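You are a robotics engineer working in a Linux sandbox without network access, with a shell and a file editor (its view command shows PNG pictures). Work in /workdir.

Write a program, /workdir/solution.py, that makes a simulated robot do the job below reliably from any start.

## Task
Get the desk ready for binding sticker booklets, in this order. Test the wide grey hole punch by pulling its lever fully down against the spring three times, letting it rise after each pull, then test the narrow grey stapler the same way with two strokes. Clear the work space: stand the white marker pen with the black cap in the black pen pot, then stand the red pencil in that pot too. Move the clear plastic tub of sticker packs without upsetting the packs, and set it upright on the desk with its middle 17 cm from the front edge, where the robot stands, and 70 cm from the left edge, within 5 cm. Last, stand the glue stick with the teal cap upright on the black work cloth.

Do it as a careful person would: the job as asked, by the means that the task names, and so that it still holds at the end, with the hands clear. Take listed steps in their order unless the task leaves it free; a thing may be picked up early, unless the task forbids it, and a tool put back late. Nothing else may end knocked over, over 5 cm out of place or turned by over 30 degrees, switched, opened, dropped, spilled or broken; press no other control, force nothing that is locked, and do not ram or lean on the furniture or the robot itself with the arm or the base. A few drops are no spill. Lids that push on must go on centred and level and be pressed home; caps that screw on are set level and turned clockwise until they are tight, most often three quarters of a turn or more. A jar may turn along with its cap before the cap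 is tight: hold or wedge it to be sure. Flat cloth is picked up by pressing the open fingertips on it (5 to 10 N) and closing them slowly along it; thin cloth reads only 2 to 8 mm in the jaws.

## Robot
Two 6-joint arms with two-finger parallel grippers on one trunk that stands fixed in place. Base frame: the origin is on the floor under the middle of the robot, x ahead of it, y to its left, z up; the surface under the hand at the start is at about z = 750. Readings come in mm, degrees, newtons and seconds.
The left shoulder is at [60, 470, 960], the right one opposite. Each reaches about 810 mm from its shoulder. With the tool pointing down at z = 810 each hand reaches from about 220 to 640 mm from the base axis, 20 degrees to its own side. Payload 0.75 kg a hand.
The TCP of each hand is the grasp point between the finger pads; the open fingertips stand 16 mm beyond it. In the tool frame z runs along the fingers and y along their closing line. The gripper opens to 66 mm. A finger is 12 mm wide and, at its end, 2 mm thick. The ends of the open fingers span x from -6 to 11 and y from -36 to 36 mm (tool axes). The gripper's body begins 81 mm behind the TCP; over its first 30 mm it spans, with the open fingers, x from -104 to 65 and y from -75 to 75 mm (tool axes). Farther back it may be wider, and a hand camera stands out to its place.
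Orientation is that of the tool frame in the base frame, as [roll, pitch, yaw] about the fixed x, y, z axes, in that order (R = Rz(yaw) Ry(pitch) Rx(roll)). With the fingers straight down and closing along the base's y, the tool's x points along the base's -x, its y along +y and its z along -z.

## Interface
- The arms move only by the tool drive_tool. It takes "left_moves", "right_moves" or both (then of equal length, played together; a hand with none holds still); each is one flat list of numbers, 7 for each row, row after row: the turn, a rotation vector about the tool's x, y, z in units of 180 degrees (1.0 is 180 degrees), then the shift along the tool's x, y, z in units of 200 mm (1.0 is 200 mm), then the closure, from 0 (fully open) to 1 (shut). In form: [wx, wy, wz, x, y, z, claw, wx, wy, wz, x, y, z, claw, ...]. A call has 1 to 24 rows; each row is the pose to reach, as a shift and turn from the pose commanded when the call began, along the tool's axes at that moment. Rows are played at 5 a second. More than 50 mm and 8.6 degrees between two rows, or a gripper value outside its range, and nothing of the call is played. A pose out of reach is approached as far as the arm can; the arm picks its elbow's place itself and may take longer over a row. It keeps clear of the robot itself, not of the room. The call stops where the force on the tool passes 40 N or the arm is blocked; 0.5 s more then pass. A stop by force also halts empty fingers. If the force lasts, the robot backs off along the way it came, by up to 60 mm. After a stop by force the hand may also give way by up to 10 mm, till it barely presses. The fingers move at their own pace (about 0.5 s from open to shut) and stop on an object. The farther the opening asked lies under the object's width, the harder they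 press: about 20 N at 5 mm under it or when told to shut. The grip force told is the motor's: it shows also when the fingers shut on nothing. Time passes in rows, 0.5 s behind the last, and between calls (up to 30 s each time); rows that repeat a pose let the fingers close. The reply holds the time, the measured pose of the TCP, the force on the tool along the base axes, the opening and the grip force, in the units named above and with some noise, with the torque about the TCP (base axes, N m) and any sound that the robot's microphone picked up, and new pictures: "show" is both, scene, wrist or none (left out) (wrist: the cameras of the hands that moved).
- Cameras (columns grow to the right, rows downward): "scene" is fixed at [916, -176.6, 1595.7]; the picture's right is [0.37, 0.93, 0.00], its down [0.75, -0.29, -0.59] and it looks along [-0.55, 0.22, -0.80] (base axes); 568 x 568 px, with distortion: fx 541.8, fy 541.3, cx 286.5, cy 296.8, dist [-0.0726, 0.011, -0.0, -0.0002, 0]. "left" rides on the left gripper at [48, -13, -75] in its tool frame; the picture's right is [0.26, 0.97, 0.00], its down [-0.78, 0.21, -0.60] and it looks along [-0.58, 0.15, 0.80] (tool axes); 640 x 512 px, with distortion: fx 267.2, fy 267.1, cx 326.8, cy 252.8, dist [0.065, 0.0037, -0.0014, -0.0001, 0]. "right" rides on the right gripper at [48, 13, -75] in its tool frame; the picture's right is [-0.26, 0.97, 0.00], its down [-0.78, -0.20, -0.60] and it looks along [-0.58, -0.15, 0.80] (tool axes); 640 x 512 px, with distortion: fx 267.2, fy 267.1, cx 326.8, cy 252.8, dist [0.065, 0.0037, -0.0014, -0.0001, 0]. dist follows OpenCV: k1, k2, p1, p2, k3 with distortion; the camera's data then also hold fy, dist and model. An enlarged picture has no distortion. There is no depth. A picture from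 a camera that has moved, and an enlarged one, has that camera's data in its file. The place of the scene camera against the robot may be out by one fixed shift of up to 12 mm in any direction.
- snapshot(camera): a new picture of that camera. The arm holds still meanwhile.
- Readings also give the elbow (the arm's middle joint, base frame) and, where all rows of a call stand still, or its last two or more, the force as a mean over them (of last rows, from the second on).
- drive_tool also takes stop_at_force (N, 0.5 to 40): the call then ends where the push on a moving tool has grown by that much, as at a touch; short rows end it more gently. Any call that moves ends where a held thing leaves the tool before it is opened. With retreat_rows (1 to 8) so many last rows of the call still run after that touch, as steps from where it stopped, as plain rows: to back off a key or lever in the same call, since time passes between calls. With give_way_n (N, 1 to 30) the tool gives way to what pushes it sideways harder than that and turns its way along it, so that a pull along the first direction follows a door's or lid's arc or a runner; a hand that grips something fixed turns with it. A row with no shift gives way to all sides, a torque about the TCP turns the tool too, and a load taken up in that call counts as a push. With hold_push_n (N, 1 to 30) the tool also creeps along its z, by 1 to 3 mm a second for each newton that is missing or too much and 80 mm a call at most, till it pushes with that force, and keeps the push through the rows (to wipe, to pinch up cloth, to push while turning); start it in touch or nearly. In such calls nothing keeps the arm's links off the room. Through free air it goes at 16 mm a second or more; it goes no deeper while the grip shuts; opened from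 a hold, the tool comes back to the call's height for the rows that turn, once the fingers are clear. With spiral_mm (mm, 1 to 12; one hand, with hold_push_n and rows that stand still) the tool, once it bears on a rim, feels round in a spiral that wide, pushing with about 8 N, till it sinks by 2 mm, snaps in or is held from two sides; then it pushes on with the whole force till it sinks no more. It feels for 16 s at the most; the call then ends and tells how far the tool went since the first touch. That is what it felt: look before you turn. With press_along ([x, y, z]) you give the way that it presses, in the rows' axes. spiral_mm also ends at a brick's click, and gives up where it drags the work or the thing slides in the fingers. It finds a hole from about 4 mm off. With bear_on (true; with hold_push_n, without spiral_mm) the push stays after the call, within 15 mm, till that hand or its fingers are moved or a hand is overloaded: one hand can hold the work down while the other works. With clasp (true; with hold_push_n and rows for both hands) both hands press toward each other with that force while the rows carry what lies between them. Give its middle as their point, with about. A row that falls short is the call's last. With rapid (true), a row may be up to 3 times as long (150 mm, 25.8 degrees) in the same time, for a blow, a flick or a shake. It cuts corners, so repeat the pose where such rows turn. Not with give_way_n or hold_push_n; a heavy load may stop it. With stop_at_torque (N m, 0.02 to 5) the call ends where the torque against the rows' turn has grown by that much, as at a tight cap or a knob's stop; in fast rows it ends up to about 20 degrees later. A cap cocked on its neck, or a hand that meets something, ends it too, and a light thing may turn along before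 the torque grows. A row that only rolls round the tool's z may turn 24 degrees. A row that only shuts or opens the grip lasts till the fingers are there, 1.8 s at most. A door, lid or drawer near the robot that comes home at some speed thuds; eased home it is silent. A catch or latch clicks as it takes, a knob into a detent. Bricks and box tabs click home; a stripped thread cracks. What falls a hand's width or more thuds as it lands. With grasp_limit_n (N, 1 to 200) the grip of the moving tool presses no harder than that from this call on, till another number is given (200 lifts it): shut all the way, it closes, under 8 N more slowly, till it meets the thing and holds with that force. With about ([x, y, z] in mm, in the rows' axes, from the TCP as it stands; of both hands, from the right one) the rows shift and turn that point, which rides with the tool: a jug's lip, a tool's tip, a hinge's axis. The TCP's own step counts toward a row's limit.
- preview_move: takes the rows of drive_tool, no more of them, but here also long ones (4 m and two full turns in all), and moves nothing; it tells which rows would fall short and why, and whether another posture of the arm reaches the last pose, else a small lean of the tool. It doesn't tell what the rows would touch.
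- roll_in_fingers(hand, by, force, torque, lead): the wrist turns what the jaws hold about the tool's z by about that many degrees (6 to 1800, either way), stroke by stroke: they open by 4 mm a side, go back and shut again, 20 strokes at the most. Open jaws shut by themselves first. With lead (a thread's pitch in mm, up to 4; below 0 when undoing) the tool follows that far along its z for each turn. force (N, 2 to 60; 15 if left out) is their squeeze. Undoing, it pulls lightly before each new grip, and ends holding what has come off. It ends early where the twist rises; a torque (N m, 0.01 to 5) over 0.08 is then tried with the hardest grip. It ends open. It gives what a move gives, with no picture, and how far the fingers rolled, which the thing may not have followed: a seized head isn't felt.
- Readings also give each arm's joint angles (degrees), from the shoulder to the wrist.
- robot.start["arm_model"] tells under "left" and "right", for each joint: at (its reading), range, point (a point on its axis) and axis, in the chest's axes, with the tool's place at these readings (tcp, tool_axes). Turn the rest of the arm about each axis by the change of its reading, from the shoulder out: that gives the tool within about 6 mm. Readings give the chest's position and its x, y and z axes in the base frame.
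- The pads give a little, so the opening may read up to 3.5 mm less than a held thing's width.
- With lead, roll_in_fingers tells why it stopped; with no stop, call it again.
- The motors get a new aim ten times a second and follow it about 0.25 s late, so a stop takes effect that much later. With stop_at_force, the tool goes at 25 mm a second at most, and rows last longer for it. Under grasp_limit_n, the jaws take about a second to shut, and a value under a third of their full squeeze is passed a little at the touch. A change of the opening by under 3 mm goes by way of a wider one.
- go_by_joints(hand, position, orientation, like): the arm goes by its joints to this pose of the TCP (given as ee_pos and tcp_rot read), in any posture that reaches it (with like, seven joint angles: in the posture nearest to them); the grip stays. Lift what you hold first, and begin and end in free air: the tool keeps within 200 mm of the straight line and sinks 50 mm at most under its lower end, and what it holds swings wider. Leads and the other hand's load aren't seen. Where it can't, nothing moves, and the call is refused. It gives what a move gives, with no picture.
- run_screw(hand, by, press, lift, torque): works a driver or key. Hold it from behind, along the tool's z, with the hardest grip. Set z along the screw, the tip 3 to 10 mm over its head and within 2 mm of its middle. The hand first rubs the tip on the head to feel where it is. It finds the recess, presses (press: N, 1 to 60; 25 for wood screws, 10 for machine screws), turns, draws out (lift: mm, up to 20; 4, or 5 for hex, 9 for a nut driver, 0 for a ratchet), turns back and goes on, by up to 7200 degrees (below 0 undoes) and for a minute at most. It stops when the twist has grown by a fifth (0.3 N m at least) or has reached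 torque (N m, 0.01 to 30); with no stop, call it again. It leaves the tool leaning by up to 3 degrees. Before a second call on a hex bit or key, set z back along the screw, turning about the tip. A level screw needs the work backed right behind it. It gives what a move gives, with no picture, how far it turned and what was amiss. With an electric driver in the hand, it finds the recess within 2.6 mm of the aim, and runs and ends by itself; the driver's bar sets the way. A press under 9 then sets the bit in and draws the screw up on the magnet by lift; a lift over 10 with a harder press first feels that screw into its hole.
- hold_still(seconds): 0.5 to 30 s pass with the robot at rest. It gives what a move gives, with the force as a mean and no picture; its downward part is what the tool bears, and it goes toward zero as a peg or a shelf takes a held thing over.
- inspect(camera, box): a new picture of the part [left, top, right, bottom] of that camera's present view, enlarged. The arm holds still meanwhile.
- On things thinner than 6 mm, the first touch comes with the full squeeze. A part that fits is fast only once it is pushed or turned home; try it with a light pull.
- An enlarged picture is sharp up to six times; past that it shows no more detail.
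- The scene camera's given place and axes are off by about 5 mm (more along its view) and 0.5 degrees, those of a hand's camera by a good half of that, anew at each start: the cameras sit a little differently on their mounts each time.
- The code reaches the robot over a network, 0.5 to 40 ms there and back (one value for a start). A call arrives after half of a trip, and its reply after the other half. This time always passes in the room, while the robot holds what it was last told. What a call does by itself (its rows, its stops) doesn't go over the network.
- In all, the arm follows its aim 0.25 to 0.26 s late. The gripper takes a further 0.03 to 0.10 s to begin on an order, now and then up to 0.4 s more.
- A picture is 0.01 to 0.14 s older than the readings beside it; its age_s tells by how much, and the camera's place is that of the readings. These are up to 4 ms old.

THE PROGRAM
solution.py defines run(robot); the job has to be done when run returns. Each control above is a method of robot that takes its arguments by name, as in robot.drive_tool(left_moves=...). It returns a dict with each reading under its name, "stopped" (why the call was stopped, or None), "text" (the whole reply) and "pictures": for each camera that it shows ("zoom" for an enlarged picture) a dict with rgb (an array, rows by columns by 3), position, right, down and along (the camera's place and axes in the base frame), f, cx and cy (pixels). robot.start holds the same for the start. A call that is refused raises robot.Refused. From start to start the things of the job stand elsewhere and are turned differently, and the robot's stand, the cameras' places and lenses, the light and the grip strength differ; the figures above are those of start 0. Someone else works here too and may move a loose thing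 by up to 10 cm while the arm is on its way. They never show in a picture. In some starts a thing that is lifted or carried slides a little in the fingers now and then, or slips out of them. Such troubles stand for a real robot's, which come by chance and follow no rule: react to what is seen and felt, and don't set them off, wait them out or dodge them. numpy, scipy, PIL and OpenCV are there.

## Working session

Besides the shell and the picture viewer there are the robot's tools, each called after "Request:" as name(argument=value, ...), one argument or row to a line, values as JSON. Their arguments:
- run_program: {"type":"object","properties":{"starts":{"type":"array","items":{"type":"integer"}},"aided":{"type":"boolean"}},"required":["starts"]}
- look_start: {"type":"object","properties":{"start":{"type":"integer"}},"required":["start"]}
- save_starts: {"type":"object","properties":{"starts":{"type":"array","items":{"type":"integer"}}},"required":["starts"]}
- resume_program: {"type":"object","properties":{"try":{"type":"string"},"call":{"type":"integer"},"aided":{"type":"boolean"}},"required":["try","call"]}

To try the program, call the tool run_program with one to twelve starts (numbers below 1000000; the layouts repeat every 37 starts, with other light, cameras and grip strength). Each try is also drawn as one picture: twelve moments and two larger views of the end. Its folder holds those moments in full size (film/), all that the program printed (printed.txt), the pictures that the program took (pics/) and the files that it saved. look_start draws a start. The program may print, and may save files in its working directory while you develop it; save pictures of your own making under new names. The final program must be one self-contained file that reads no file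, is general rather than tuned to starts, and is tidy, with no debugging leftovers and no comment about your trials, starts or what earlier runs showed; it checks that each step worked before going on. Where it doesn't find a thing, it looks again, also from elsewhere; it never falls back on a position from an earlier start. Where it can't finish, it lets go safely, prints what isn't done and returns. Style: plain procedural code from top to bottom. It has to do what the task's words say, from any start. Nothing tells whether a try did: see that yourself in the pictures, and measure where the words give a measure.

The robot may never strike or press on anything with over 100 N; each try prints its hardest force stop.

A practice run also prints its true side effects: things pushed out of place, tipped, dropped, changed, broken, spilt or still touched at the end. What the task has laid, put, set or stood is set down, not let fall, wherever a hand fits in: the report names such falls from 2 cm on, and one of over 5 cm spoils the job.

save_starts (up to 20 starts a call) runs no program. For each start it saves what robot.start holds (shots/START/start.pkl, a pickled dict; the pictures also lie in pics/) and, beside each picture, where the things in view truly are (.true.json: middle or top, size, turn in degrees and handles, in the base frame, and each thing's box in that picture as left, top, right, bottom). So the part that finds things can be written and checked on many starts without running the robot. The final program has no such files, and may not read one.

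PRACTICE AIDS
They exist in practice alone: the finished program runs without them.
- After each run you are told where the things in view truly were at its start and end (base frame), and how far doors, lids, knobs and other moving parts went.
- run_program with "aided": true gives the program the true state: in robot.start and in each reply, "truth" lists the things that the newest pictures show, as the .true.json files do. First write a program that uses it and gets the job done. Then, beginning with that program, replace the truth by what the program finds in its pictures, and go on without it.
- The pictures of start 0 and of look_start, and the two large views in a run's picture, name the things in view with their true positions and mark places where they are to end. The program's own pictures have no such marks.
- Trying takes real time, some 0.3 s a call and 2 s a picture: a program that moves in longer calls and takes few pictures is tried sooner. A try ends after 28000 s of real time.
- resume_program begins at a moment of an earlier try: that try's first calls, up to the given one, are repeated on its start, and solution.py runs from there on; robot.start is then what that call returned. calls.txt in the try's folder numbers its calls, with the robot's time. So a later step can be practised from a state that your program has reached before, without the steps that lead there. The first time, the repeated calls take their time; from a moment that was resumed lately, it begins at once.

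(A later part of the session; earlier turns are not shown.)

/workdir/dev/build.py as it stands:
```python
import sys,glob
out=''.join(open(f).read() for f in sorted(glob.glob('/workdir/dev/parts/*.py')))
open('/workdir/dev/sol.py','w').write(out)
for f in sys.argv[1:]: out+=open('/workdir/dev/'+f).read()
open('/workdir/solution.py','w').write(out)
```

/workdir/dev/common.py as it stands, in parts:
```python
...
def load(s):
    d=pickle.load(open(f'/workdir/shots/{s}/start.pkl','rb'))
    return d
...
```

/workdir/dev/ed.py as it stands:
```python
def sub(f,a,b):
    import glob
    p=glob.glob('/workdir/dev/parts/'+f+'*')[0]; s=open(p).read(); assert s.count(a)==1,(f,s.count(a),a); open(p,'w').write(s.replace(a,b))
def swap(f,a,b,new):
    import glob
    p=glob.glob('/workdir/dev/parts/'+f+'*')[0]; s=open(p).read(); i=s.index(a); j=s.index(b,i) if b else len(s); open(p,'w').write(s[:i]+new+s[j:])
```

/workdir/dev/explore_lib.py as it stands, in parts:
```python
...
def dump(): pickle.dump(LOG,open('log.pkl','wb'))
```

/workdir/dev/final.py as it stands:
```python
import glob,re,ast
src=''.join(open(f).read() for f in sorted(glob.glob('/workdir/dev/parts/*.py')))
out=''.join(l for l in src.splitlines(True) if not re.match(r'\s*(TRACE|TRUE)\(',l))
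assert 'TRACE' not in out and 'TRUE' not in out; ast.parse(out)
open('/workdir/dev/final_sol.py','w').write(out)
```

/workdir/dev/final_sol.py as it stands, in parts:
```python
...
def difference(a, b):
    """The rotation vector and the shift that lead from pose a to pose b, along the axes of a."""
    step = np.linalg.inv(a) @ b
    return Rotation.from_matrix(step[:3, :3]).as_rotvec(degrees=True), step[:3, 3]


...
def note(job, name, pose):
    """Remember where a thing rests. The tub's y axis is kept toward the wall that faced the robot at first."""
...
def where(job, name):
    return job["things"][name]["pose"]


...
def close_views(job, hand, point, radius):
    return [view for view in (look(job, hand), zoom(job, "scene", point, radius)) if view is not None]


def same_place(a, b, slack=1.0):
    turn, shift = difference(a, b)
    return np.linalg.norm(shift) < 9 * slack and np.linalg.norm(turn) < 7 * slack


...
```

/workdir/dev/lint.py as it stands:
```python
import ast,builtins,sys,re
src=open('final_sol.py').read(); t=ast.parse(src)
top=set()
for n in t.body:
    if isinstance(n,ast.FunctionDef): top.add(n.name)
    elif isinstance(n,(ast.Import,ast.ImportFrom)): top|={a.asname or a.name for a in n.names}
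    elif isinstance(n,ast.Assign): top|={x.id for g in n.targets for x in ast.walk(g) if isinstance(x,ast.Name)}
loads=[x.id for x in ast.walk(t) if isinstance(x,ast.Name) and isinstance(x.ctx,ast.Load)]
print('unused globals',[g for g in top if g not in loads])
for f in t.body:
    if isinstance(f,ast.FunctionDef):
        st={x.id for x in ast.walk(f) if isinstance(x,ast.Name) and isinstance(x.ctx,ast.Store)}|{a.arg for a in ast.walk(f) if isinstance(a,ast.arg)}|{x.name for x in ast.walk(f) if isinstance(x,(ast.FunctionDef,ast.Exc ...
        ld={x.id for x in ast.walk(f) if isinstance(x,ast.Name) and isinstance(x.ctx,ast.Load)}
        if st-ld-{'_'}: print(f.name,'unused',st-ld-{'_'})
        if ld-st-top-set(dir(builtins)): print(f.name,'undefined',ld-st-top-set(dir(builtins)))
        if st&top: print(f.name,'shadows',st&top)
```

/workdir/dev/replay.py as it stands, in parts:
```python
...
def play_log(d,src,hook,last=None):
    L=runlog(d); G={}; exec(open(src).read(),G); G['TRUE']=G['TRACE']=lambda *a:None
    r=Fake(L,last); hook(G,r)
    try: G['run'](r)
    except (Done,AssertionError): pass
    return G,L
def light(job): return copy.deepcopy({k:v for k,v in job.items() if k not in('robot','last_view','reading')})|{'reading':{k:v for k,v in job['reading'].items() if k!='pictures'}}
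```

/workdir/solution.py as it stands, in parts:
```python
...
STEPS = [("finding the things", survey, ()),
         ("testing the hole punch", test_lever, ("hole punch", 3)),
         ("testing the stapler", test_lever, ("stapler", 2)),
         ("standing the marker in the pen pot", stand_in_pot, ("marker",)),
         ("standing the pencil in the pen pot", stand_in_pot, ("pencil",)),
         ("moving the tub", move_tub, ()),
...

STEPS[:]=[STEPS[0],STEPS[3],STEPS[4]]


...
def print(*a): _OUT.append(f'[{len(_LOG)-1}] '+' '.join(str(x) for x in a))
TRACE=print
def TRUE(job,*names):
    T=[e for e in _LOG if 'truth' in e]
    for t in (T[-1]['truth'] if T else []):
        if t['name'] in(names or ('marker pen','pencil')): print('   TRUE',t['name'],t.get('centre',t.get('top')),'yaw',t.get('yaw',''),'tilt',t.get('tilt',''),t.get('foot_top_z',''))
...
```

```bash
cd /workdir/dev; sed -n 100,110p ../runs/062_start133/calls.txt; ls ../runs/062_start133/pics | grep png | sed -n 40,70p | tr '\n' ' '; cat sh.py; sed -n 108,219p parts/50_finding.py
```

```text
100 234.0 s drive_tool
101 237.9 s drive_tool
102 239.3 s drive_tool
103 244.7 s drive_tool
104 250.1 s drive_tool
105 250.1 s snapshot
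106 250.2 s inspect
107 252.4 s drive_tool
108 252.4 s snapshot
109 252.6 s inspect
110 254.6 s drive_tool
118_right.png 119_zoom.png 120_zoom.png 128_left.png 129_zoom.png 131_left.png 132_zoom.png 134_left.png 135_zoom.png 137_left.png 138_zoom.png 140_left.png 141_zoom.png 143_left.png 144_zoom.png 148_scene.png 151_right.png 152_zoom.png 153_zoom.png 159_left.png 160_zoom.png 162_left.png 163_zoom.png 165_left.png 166_zoom.png 169_left.png 170_zoom.png 172_left.png 173_zoom.png 175_left.png 176_zoom.png import sys,glob,cv2,numpy as np
d=sys.argv[1]; ims=[]
for n in sys.argv[2:]:
    f=glob.glob(f'../runs/{d}/pics/{int(n):03d}_*.png')[0]; im=cv2.imread(f); im=cv2.resize(im,(420,420) if im.shape[0]==im.shape[1] else (420,336)); im=np.pad(im,((0,420-im.shape[0]),(0,0),(0,0)))
    cv2.putText(im,n,(4,16),0,0.6,(0,255,255),1); ims.append(im)
while len(ims)%4: ims.append(ims[0]*0)
cv2.imwrite('../viz/a.png',np.vstack([np.hstack(ims[i:i+4]) for i in range(0,len(ims),4)]))
    total = 0
    for colour, weight, points in look_of:
        placed = np.einsum("nij,kj->nki", poses[:, :3, :3], points) + poses[:, None, :3, 3]
        values, counts = gather(views, colour, placed)
        total = total + weight * values.mean(1) / np.maximum(np.minimum(counts, 1).mean(1), 0.6)
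    return total


def sharpness(views, profile, poses):
    """How clearly the colour changes across the outline of a rod, given as rows of x and radius, at each pose."""
    axis, total, count = poses[:, None, :3, 0], 0, 0
    middles = poses[:, None, :3, 3] + profile[:, :1] * axis
    for view in views:
        across = unit(np.cross(axis, middles - view["eye"][:3, 3]))
        for side in (across, -across):
            inner, outer = (project(view, middles + (profile[:, 1:] + step) * side) for step in (-0.9, 0.9))
            change = sample(view["logs"], inner) - sample(view["logs"], outer)
            shown = sample(view["open"], outer)
            total = total + (shown * np.tanh(np.linalg.norm(change, axis=-1) / 0.6)).sum(1)
            count = count + shown.sum(1)
    return total / np.maximum(count, len(profile))


def refine(worth, pose, spread, rounds=7):
    """Move a pose to where it is worth most. The spread is a turn and a shift along the base's axes."""
    chance, mean, spread = np.random.default_rng(0), np.zeros(6), np.array(spread, float)

    def varied(steps):
        poses = np.tile(pose, (len(steps), 1, 1))
        poses[:, :3, :3] = Rotation.from_rotvec(steps[:, :3], degrees=True).as_matrix() @ pose[:3, :3]
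        poses[:, :3, 3] += steps[:, 3:]
        return poses

    for _ in range(rounds):
        steps = mean + spread * chance.standard_normal((60 * np.count_nonzero(spread), 6))
        best = steps[np.argsort(-worth(varied(steps)))[:len(steps) // 9]]
        mean, spread = best.mean(0), 0.75 * best.std(0) + 0.25 * spread
    return varied(mean[None])[0], worth(varied(mean[None]))[0]


def settle_on_desk(views, kind, pose):
    turning = 3.0 if len(kind["rests"]) > 1 and not stands(pose) else 0.0
    return refine(partial(likeness, views, kind["look"]), pose, (0, 0, turning, 4, 4, 0))


def search(views, kind, middle, half):
    """A few rough resting poses, within a rectangle of the desk, at which the pictures may show a thing."""
    step, border = 3.0, 48
    xs, ys = (np.arange(m - h - border * step, m + h + border * step, step) for m, h in zip(middle, half))
    layers, best, rests = {}, -9.0, 0
    for k, rest in enumerate(kind["rests"]):
        total = np.zeros((len(xs) - 2 * border, len(ys) - 2 * border), np.float32)
        for colour, weight, points in kind["look"]:
            for i, j, level in np.round(place(rest, points) / [step, step, 2 * step]).astype(int):
                if (colour, level) not in layers:
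                    layers[colour, level] = gather(views, colour, level_grid(xs, ys, level * 2 * step))[0]
                total += weight / len(points) * layers[colour, level][border + i:i - border or None,
                                                                      border + j:j - border or None]
        best, rests = np.maximum(best, total), np.where(total > best, k, rests)
    found = []
    for _ in range(3):
        i, j = np.unravel_index(best.argmax(), best.shape)
        found.append(shifted(kind["rests"][rests[i, j]], [xs[i + border], ys[j + border], 0]))
        best[max(i - 6, 0):i + 7, max(j - 6, 0):j + 7] = -9
    return found


def best_fit(views, kind, middle, half, rough_views=None, before=None):
    """The resting pose at which the pictures show a thing, or None. A pose near the one before is preferred."""
    def worth(pose, fit):
        if before is None:
            return fit
        turn, shift = difference(before, pose)
        flipped = np.linalg.norm(turn) > 100 and kind is not KINDS["tub"]
        return fit - 0.08 * (np.linalg.norm(shift) > 12) - 0.12 * flipped

    guesses = search(rough_views or views, kind, middle, half) + ([] if before is None else [before])
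    fits = [settle_on_desk(views, kind, pose) for pose in guesses]
    if len(kind["rests"]) > 1:
        pose = max(fits, key=lambda found: found[1])[0]
        fits.append(settle_on_desk(views, kind, frame(pose[:3, 3], turn_z(180) @ pose[:3, :3])))
    pose, fit = max(fits, key=lambda found: worth(*found))
    TRACE("fit", [n for n in KINDS if KINDS[n] is kind], pose[:3, 3], round(heading(pose[:2, 0])), [round(float(f), 2) for _, f in fits])
    return pose if fit > kind["least"] else None


def stands(pose):
    return pose[2, 0] > 0.7


def note(job, name, pose):
    """Remember where a thing rests. The tub's y axis is kept toward the wall that faced the robot at first."""
    kind = KINDS[name]
    if name == "tub":
        pose = pose if pose[:3, 1] @ job["tub_front"] > 0 else pose @ frame(axes=turn_z(180))
        job["tub_front"] = pose[:3, 1]
    *shape, height = (0, 0, kind["radius"], kind["length"]) if stands(pose) else kind["footprint"]
    job["things"][name] = {"pose": pose, "block": (*pose[:2, 3], heading(pose[:2, 0]), *shape, DESK + height)}


def spot(job, name, views, rough_views=None, anywhere=False):
    """Search the pictures for a thing, round its last place or all over the work space, and note where it is."""
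    before = None if anywhere else where(job, name)
    area = WORK_SPACE if anywhere else (before[:2, 3], (125, 125))
    pose = best_fit(views, KINDS[name], *area, rough_views, before)
    if pose is not None:
        note(job, name, pose)
    return pose is not None


def where(job, name):
    return job["things"][name]["pose"]
```

```bash
cd /workdir/dev; python3 - <<'E'
import cv2,numpy as np
p='../runs/062_start133/pics/'
a,b,c,d=[cv2.imread(p+n) for n in('128_left.png','129_zoom.png','131_left.png','132_zoom.png')]
r=lambda im:cv2.resize(im,(512,512))
cv2.imwrite('../viz/a.png',np.vstack([np.hstack([a,r(b)]),np.hstack([c,r(d)])]))
E
sed -n 88,108p parts/50_finding.py; sed -n 1,100p parts/40_pictures.py
```

```text
    "pen pot": {
        "look": [("dark", 0.5, np.r_[outline(0, 0, 36, 4, 24), outline(0, 0, 22, 4, 12)]),
                 ("dark", -0.5, outline(0, 0, 46, 3)), ("wood", -0.3, outline(0, 0, 38, 4)),
                 ("wood", 0.3, outline(0, 0, 46, 3)), ("wood", -0.8, outline(0, 0, 40, 96)),
                 ("wood", 0.8, outline(0, 0, 46, 96))],
        "rests": resting(0, [0]), "footprint": (0, 0, 45, 176), "least": 0.48},
    "tub": {
        "look": [("bright", 1.5, outline(89, 53.5, 19, 65, 80)), ("bright", -0.75, outline(89, 53.5, 25, 65, 80)),
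                 ("bright", -0.75, outline(89, 53.5, 13, 65, 80)),
                 ("wood", -0.3, outline(80, 45, 15, 62)), ("wood", 0.3, outline(89, 53.5, 30, 62))],
        "rests": resting(0, range(0, 180, 3)), "footprint": (89, 53.5, 21, 72), "least": 0.35},
    "desk corner": {
        "look": [("wood", 1.0, np.array([[x, -y, 0] for a in range(15, 135, 10) for x, y in ((a, 8), (8, a))])),
                 ("wood", -1.0, np.array([[x, -y, 0] for a in range(-5, 135, 10) for x, y in ((a, -8), (-8, a))]))],
        "rests": resting(0, [0]), "least": 0.72},
}


def likeness(views, look_of, poses):
    """How well the pictures show this look at each of the poses."""
    total = 0


# ------------------------------------------------------------------------------------------------ pictures

WOOD_TINT = np.float32([0.29, 0.36])  # the logarithms of red over green and of green over blue
BRIGHTEST = np.log(255 + 6)


def eye_pose(job, view):
    """The calibrated pose of the camera that took a picture."""
    if view["camera"] == "scene":
        return view["told_eye"] @ twist(job["scene_error"])
    hand, arm = view["camera"], job[view["camera"]]
    mount = np.linalg.inv(tool_at(hand, view["joints"][hand])) @ view["told_eye"]
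    tool = shifted(tool_at(hand, view["joints"][hand] + arm["offsets"]), arm["base_error"])
    return tool @ mount @ twist(arm["mount_error"])


def make_view(job, camera, picture):
    view = {"camera": camera, "rgb": np.asarray(picture["rgb"]),
            "lens": np.array([[picture["f"], 0, picture["cx"]], [0, picture.get("fy", picture["f"]), picture["cy"]],
                              [0, 0, 1]]),
            "dist": np.array(picture.get("dist", np.zeros(5)), float),
            "told_eye": frame(picture["position"], Rotation.from_matrix(
                np.transpose([picture["right"], picture["down"], picture["along"]])).as_matrix()),
            "joints": {hand: read_joints(job, hand) for hand in SIDE},
            "openings": {hand: opening_of(job, hand) for hand in SIDE}}
    view["eye"] = eye_pose(job, view)
    view["open"] = unblocked(job, view)
    view["logs"] = np.log(cv2.GaussianBlur(np.float32(view["rgb"]), (0, 0), 0.6) + 6)
    view["colours"] = colour_maps(job, view)
    return view


def look(job, camera):
    view = make_view(job, camera, job["robot"].snapshot(camera=camera)["pictures"][camera])
    job["last_view"][camera] = view
    return view


def zoom(job, camera, point, radius):
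    """An enlarged picture of the surroundings of a point; None if the camera does not see it."""
    last = job["last_view"][camera]
    height, width = last["rgb"].shape[:2]
    (u, v), depth = project(last, point), (point - last["eye"][:3, 3]) @ last["eye"][:3, 2]
    if depth < 50 or not (0 < u < width and 0 < v < height):
        return None
    half = int(np.clip(last["lens"][0, 0] * radius / depth, height / 12, height / 2 - 2))
    u, v = int(np.clip(u, half, width - half)), int(np.clip(v, half, height - half))
    reply = job["robot"].inspect(camera=camera, box=[u - half, v - half, u + half, v + half])
    return make_view(job, camera, reply["pictures"]["zoom"])


def project(view, points):
    """The pixels of points in the base frame; points behind the camera fall far outside the picture."""
    x, y, z = np.moveaxis((np.asarray(points, float) - view["eye"][:3, 3]) @ view["eye"][:3, :3], -1, 0)
    k1, k2, p1, p2, _ = view["dist"]
    ahead = z > 0.35 * np.hypot(x, y)
    x, y = x / np.where(ahead, z, 1e9), y / np.where(ahead, z, 1e9)
    r2 = x * x + y * y
    scale = 1 + k1 * r2 + k2 * r2 * r2
    u = view["lens"][0, 0] * (x * scale + 2 * p1 * x * y + p2 * (r2 + 2 * x * x)) + view["lens"][0, 2]
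    v = view["lens"][1, 1] * (y * scale + p1 * (r2 + 2 * y * y) + 2 * p2 * x * y) + view["lens"][1, 2]
    return np.where(ahead[..., None], np.stack([u, v], -1), -9999)


def sample(image, pixels):
    grid = np.float32(pixels if pixels.ndim == 3 else pixels[None])
    values = cv2.remap(image, grid[..., 0], grid[..., 1], cv2.INTER_LINEAR)
    return values if pixels.ndim == 3 else values[0]


def level_grid(xs, ys, z):
    return np.stack(np.broadcast_arrays(xs[:, None], ys[None, :], z), -1).astype(float)


def ramp(values, low, high):
    return np.clip((values - low) / (high - low), 0, 1)


def wood_in(job, view, tones):
    """The tint and the level of the desk's wood in a picture. A camera's first guess is taken in front of the robot."""
    if view["camera"] not in job["wood"]:
        pixels = project(view, level_grid(np.arange(200, 480, 8), np.arange(-500, 700, 8), DESK))
        job["wood"][view["camera"]] = np.median(sample(tones, pixels)[sample(view["open"], pixels) > 0], axis=0)
    for spread in (0.14, 0.1):
        like = (np.abs(tones - job["wood"][view["camera"]]) < [spread, spread, 0.9]).all(-1) & (view["open"] > 0)
        if like.mean() > 0.05:
            job["wood"][view["camera"]] = np.median(tones[like], axis=0)
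    return job["wood"][view["camera"]]


def colour_maps(job, view):
    """How much each pixel is of each colour, from 0 to 255, judged against the desk's wood in the same picture."""
    tones = view["logs"] @ np.float32([[1, 0, 1 / 3], [-1, 1, 1 / 3], [0, -1, 1 / 3]])
    wood = wood_in(job, view, tones)
    (a, b, level), white = np.moveaxis(tones - wood, -1, 0), min(0.65, 0.7 * (BRIGHTEST - wood[2]))
    greyness = -(a * WOOD_TINT[0] + b * WOOD_TINT[1]) / (WOOD_TINT @ WOOD_TINT)
    redness = (a * WOOD_TINT[1] - b * WOOD_TINT[0]) / np.linalg.norm(WOOD_TINT)
    grey = ramp(greyness, 0.45, 0.8) * ramp(greyness, 1.7, 1.35) * ramp(np.abs(redness), 0.25, 0.15)
```

View /workdir/viz/a.png

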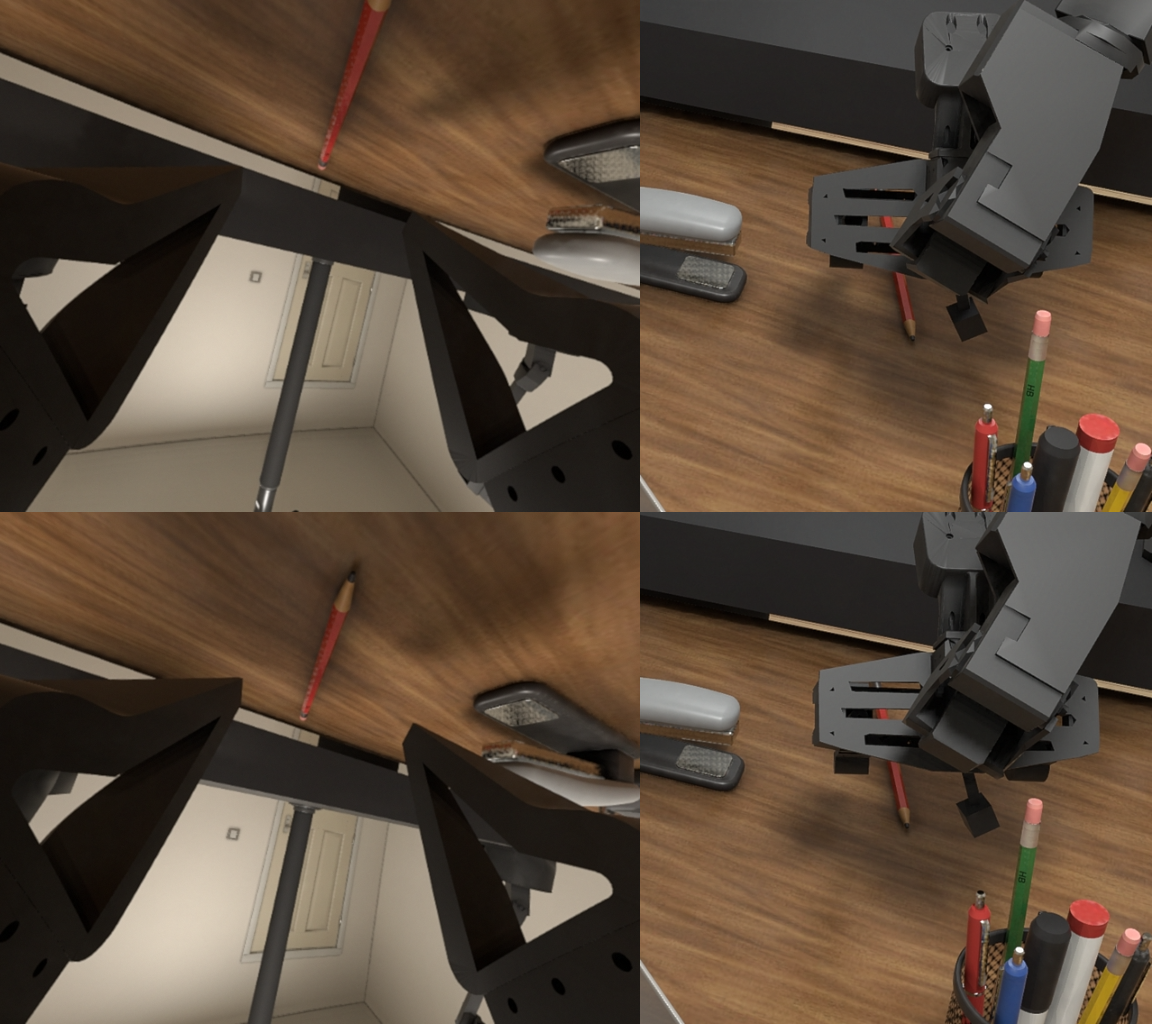

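```bash
cd /workdir/dev; cat > t89.py <<'E'
from replay import *
import pickle
out=[]
def hook(G,r):
    old=G['spot']
    def spot(job,name,views,*a,**k):
        if name=='pencil' and r.n>100: out.append((r.n,light(job),views))
        return old(job,name,views,*a,**k)
    G['spot']=spot
src=open('../runs/062_start133/solution.py').read()
open('/tmp/s.py','w').write(src[:src.index('STEPS[:]=')]+'STEPS[:]=[STEPS[0],STEPS[3],STEPS[4]]\n')
G,L=play_log('062_start133','/tmp/s.py',hook,113)
pickle.dump(out,open('/tmp/osc.pkl','wb')); print(len(out))
E
time python3 t89.py 2>&1 | tail -5; sed -n 1,38p parts/50_finding.py; sed -n 100,150p parts/40_pictures.py
```

```text
Trouble: .
Trouble: .
Trouble: .
Not done: standing the pencil in the pen pot.
3


# ------------------------------------------------------------------------------------------ finding things

WORK_SPACE = (470, 0), (300, 660)


def sleeve(start, end, radius, count=6, around=8):
    """Points on a cylinder round the x axis."""
    angles = np.arange(count * around) * 2 * np.pi * (1 + 1 / (count * around)) / around
    return np.c_[np.linspace(start, end, len(angles)), radius * np.cos(angles), radius * np.sin(angles)]


def flanks(start, end, radius):
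    xs = np.arange(start, end, 4.0)
    return np.c_[xs, np.full(len(xs), radius)]


def outline(length, width, rounding, z, count=48):
    """Points round a level rectangle with these half sides, widened all round by the rounding."""
    angles = np.radians(np.arange(0, 360, 5) + 2.5)
    ways = np.c_[np.cos(angles), np.sin(angles)]
    corners = np.sign(ways) * [length, width] + rounding * ways
    corners = np.r_[corners, corners[:1]]
    along = np.r_[0, np.cumsum(np.linalg.norm(np.diff(corners, axis=0), axis=1))]
    spots = np.linspace(0, along[-1], count, endpoint=False)
    return np.c_[np.interp(spots, along, corners[:, 0]), np.interp(spots, along, corners[:, 1]), np.full(count, z)]


def sloped(points, rise):
    return points + points[:, :1] * rise * UP


def resting(height, yaws):
    return [frame((0, 0, DESK + height), turn_z(yaw)) for yaw in yaws]


def stapler_ends(beyond):
    grey = ramp(greyness, 0.45, 0.8) * ramp(greyness, 1.7, 1.35) * ramp(np.abs(redness), 0.25, 0.15)
    maps = {"wood": ramp(greyness, 0.7, 0.35) * ramp(greyness, -0.8, -0.5) * ramp(np.abs(redness), 0.2, 0.1),
            "light": grey * ramp(level, -0.15, 0.25), "white": grey * ramp(level, 0.3 * white, white),
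            "dark": np.maximum(grey * ramp(level, 0.0, -0.4), ramp(level, -0.9, -1.3)),
            "red": ramp(redness, 0.12, 0.35) * ramp(greyness, 0.9, 0.6),
            "bright": ramp(level, -0.1, 1.5 * white) * ramp(greyness, 0.3, 0.7),
            "teal": ramp(a, -0.55, -0.85) * ramp(np.abs(b + 0.36), 0.3, 0.18), "blue": ramp(b, -0.6, -0.85),
            "green": ramp(a, -0.4, -0.55) * ramp(b, -0.2, 0), "yellow": ramp(b, 0.3, 0.6) * ramp(a, -0.4, -0.25)}
    return {name: np.uint8(255.5 * image) for name, image in maps.items()}


def unblocked(job, view):
    """1 where a picture shows neither the arms nor the camera's own fingers."""
    mask = np.ones(view["rgb"].shape[:2], np.uint8)
    for hand in SIDE:
        joints, opening = as_true(job, hand, view["joints"][hand]), view["openings"][hand]
        if hand == view["camera"]:
            wedge = np.array([[x * half, opening / 2 + y, z] for x in (-1, 1) for z, half, reach in
                              ((19, 9, 6), (-20, 14, 26), (-38, 18, 60), (-72, 24, 70)) for y in (-3, reach)])
            for sign in (-1, 1):
                rays = place(np.linalg.inv(view["eye"]) @ tool_at(hand, joints), wedge * [1, sign, 1])
                pixels = rays[:, :2] / np.maximum(rays[:, 2:], 2) * view["lens"][0, 0] + view["lens"][:2, 2]
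                cv2.fillConvexPoly(mask, cv2.convexHull(np.int32(np.clip(pixels, -2e4, 2e4))), 0)
        else:
            balls = np.r_[arm_balls(hand, joints, opening), rod_balls(shoulder(hand), elbow(hand, joints), 36)]
            depths = (balls[:, :3] - view["eye"][:3, 3]) @ view["eye"][:3, 2]
            for pixel, radius, depth in zip(project(view, balls[:, :3]), balls[:, 3], depths):
                if pixel[0] > -9000:
                    cv2.circle(mask, np.int32(pixel), int(view["lens"][0, 0] * (1.2 * radius + 2) / depth), 0, -1)
    return mask


def gather(views, colour, points):
    """The mean colour value of points over the views that show them, and how many views do."""
    total, count = 0, 0
    clear_of_stand = (points[..., 0] > STAND_FRONT) | (np.abs(points[..., 1]) > STAND_SIDE)
    for view in views:
        pixels = project(view, points)
        shown = np.float32(sample(view["open"], pixels) * clear_of_stand)
        total, count = total + shown * sample(view["colours"][colour], pixels), count + shown
    return total / 255 / np.maximum(count, 1), count


# --------------------------------------------------------------------------------------------- calibration

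GRAIN_STEP = 1.5
GRAIN_XS, GRAIN_YS = np.arange(80, 900, GRAIN_STEP), np.arange(-850, 950, GRAIN_STEP)


def grain(view):
    """The desk's grain seen from above, and where the picture shows it."""
real	0m35.610s
user	0m36.242s
sys	0m1.822s
```

```bash
cd /workdir/dev; cat > t90.py <<'E'
import pickle,numpy as np
G={}; exec(open('sol.py').read() if 0 else open('/tmp/s.py').read(),G); G['TRACE']=print
np.set_printoptions(precision=2,suppress=True,linewidth=200)
out=pickle.load(open('/tmp/osc.pkl','rb'))
true=G['frame']((287,230,754),G['turn_z'](-163))
for n,job,views in out[:2]:
    print(n,G['where'](job,'pencil')[:3,3])
    for s in (10,5,0,-5,-10,-15,-20,-25,-30,-35,-45):
        p=true@G['frame']((s,0,0))
        p,f=G['refine'](lambda P:G['likeness'](views,G['KINDS']['pencil']['look'],P),p,(0,0,1,0,1.5,0))
        row=[]
        for colour,w,pts in G['KINDS']['pencil']['look']:
            v,c=G['gather'](views,colour,G['place'](p,pts)[None]); row+=[round(float(v.mean()),2),round(float(np.minimum(c,1).mean()),2),'|']
        print(s,round(float(f),2),*row)
E
python3 t90.py
```

```text
106 [289.84 229.96 754.  ]
10 0.68 1.0 1.0 | 0.31 1.0 | 0.42 1.0 | 0.18 1.0 | 0.06 0.56 |
5 0.68 1.0 1.0 | 0.3 1.0 | 0.52 0.78 | 0.13 1.0 | 0.31 0.44 |
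0 0.58 0.99 1.0 | 0.32 1.0 | 0.44 0.56 | 0.14 1.0 | 0.06 0.06 |
-5 0.53 0.97 1.0 | 0.31 1.0 | 0.5 0.5 | 0.09 1.0 | 0.0 0.0 |
-10 0.56 0.95 0.98 | 0.32 0.98 | 0.5 0.5 | 0.01 1.0 | 0.12 0.12 |
-15 0.66 0.91 0.94 | 0.3 0.94 | 0.5 0.53 | 0.0 1.0 | 0.5 0.5 |
-20 0.74 0.85 0.85 | 0.29 0.85 | 0.5 0.75 | 0.0 1.0 | 0.62 0.62 |
-25 0.79 0.83 0.83 | 0.27 0.83 | 0.5 0.97 | 0.0 1.0 | 0.94 0.94 |
-30 0.79 0.81 0.81 | 0.29 0.85 | 0.5 1.0 | 0.0 1.0 | 1.0 1.0 |
-35 0.76 0.77 0.81 | 0.25 0.81 | 0.5 1.0 | 0.01 1.0 | 1.0 1.0 |
-45 0.65 0.67 0.81 | 0.24 0.85 | 0.5 1.0 | 0.0 1.0 | 1.0 1.0 |
109 [313.91 237.28 754.  ]
10 0.73 1.0 1.0 | 0.32 1.0 | 0.38 1.0 | 0.29 1.0 | 0.54 1.0 |
5 0.78 0.99 1.0 | 0.32 1.0 | 0.43 1.0 | 0.21 1.0 | 0.92 1.0 |
0 0.78 1.0 1.0 | 0.33 1.0 | 0.43 1.0 | 0.18 1.0 | 0.94 1.0 |
-5 0.77 0.98 1.0 | 0.32 1.0 | 0.5 1.0 | 0.09 1.0 | 0.99 1.0 |
-10 0.75 0.96 1.0 | 0.33 1.0 | 0.5 1.0 | 0.0 1.0 | 0.94 1.0 |
-15 0.71 0.91 1.0 | 0.31 1.0 | 0.49 1.0 | 0.02 1.0 | 0.93 1.0 |
-20 0.68 0.85 1.0 | 0.28 1.0 | 0.5 1.0 | 0.0 1.0 | 1.0 1.0 |
-25 0.66 0.83 1.0 | 0.28 1.0 | 0.5 1.0 | 0.0 1.0 | 1.0 1.0 |
-30 0.64 0.8 1.0 | 0.27 1.0 | 0.5 1.0 | 0.0 1.0 | 1.0 1.0 |
-35 0.6 0.76 1.0 | 0.25 1.0 | 0.5 1.0 | 0.0 1.0 | 1.0 1.0 |
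-45 0.53 0.66 1.0 | 0.23 1.0 | 0.5 1.0 | 0.0 1.0 | 1.0 1.0 |
```

```bash
cd /workdir/runs; for d in 02[3-9]_* 0[3-6]*_*; do f=$d/out.txt; [ -f $f ] || f=$d/printed.txt; grep -h "Trouble" $f 2>/dev/null | sed "s/^\[[0-9]*\] //; s/^/$d /"; done | awk '{d=$1; $1=""; a[$0]=a[$0]" "d} END{for(k in a) print k,":",a[k]}' | sed 's/_start/_/g'; echo; grep -h "last look" 0[3-6]*/out.txt | python3 -c "
import sys,re
R=[]
for l in sys.stdin:
    x=[float(v) for v in re.findall(r'-?\d+\.?\d*',l)]
    R.append((x[-1]-x[-2],l.strip()))
R.sort(reverse=True); print(len(R))
for r in R[:22]: print(r[1])
"
```

```text
 Trouble: the pencil was not found. :  029_143
 Trouble: no hand gets at the tub. :  024_116 024_116 024_116 024_116 024_116
 Trouble: no hand gets at the pencil. :  024_113 024_113 024_113 024_113 024_113 027_143 027_143 027_143 027_143 027_143 027_143 030_143 030_143 030_143 030_143 030_143 030_143 031_143 031_143 031_143 031_143 031_143 031_143
 Trouble: the pencil does not stay in its place. :  062_133 062_133
 Trouble: the marker is not in the fingers. :  024_112 024_112 037_143 038_1015
 Trouble: the left arm was stopped on its way. :  029_143 029_143 029_143 029_143 029_143 047_33 050_1026 051_1034 055_1018
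 Trouble: the tub does not stand at its goal. :  024_116
 Trouble: the pencil is not in the fingers. :  032_143 033_1031 033_1031 050_1025
 Trouble: the pencil has been moved. :  024_112 025_113 033_1002 034_1004 035_1004 039_1020 055_1018
 Trouble: the marker has been moved. :  050_1023
 Trouble: the hand was stopped over the pencil. :  024_113

230
[108] last look marker [0.  0.  3.5] [ 77.5 -34.6   0. ] -0.5 0.84
[199] last look pencil [0.  0.  2.1] [-46.8 -17.6   0. ] 0.0 0.97
[116] last look pencil [ 0.   0.  -1.5] [-6.2 85.5  0. ] 0.0 0.93
[177] last look pencil [ 0.  0. -1.] [9. 1. 0.] 0.61 0.8
[139] last look marker [0.  0.  2.3] [12.4  0.2  0. ] 0.34 0.51
[118] last look pencil [ 0.   0.  -2.3] [1.8 1.6 0. ] 0.62 0.76
[117] last look pencil [ 0.   0.  -2.3] [2.5 1.5 0. ] 0.63 0.76
[115] last look pencil [0.  0.  0.3] [-0.3  0.9  0. ] 0.68 0.8
[106] last look pencil [ 0.   0.  -1.5] [-4.4  0.7  0. ] 0.64 0.76
[111] last look pencil [ 0.   0.  -2.2] [4.4 1.7 0. ] 0.7 0.81
[113] last look pencil [ 0.   0.  -1.5] [-3.8  1.   0. ] 0.64 0.75
[106] last look pencil [0.  0.  0.1] [0.7 1.1 0. ] 0.71 0.82
[180] last look pencil [ 0.   0.  -1.2] [-7.6  0.2  0. ] 0.69 0.79
[138] last look marker [ 0.   0.  -2.3] [ 0.6 -1.1  0. ] 0.43 0.53
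[80] last look marker [ 0.   0.  -3.1] [-3.7 -0.8  0. ] 0.55 0.64
[197] last look pencil [ 0.   0.  -0.3] [-3.1 -0.1  0. ] 0.82 0.9
[119] last look pencil [ 0.   0.  -2.2] [-0.2  0.9  0. ] 0.72 0.8
[77] last look marker [ 0.   0.  -1.4] [-2.4 -0.   0. ] 0.45 0.53
[58] last look marker [ 0.   0.  -0.9] [ 8.7 -1.3  0. ] 0.36 0.44
[112] last look marker [ 0.   0.  -0.1] [ 2.7 -0.1  0. ] 0.43 0.51
[117] last look pencil [0.  0.  0.7] [2.9 1.2 0. ] 0.73 0.8
[112] last look pencil [ 0.   0.  -0.4] [2.5 0.5 0. ] 0.85 0.92
```

```bash
cd /workdir/dev; cat > /tmp/e.py <<'E'
from ed import sub,swap
sub('55','''def approach(job, name, plan, height):''','''def spot_closely(job, name, hand, earlier):
    """Note where a thing lies under the hovering hand, and add the pictures to the earlier ones. True if it shows.

    One of its ends may be hidden. So if it seems merely to have slid along its length, the earlier pictures count too.
    """
    before = where(job, name)
    views = close_views(job, hand, before[:3, 3], 170)
    seen = spot(job, name, views)
    turn, shift = difference(before, where(job, name))
    if not seen or np.linalg.norm(shift / [50, 8, 8]) > 1 or np.linalg.norm(turn) > 7:
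        earlier.clear()
    elif earlier and not same_place(before, where(job, name)):
        note(job, name, before)
        spot(job, name, views + earlier)
    earlier.extend(views if seen else [])
    return seen


def approach(job, name, plan, height):''')
sub('55','''    confirmed = False
    for slack''','''    confirmed, earlier = False, []
    for slack''')
sub('55','''        if not spot(job, name, close_views(job, hand, before[:3, 3], 170)) and not confirmed:''','''        if not spot_closely(job, name, hand, earlier) and not confirmed:''')
E
PYTHONPATH=. python3 /tmp/e.py; python3 build.py logger.py; python3 final.py; python3 lint.py; cat > t91.py <<'E'
import pickle,numpy as np
G={}; exec(open('final_sol.py').read(),G)
np.set_printoptions(precision=1,suppress=True,linewidth=200)
out=pickle.load(open('/tmp/osc.pkl','rb'))
job=out[0][1]; earlier=[]
for n,_,views in out:
    G['close_views']=lambda *a:views
    b=G['where'](job,'pencil')
    print(n,G['spot_closely'](job,'pencil','left',earlier),G['where'](job,'pencil')[:3,3],len(earlier),G['same_place'](b,G['where'](job,'pencil')))
E
python3 t91.py
```

```text
unused globals ['run']
106 True [313.9 237.3 754. ] 2 False
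109 True [284.3 228.3 754. ] 4 False
112 True [284.4 228.3 754. ] 6 True
```

```bash
cd /workdir/dev; cp final_sol.py final_v5.py; rm -rf parts_v5; cp -r parts parts_v5; cp final_sol.py ../solution.py; grep -c "TRACE\|TRUE(" ../solution.py
```

```text
0
```

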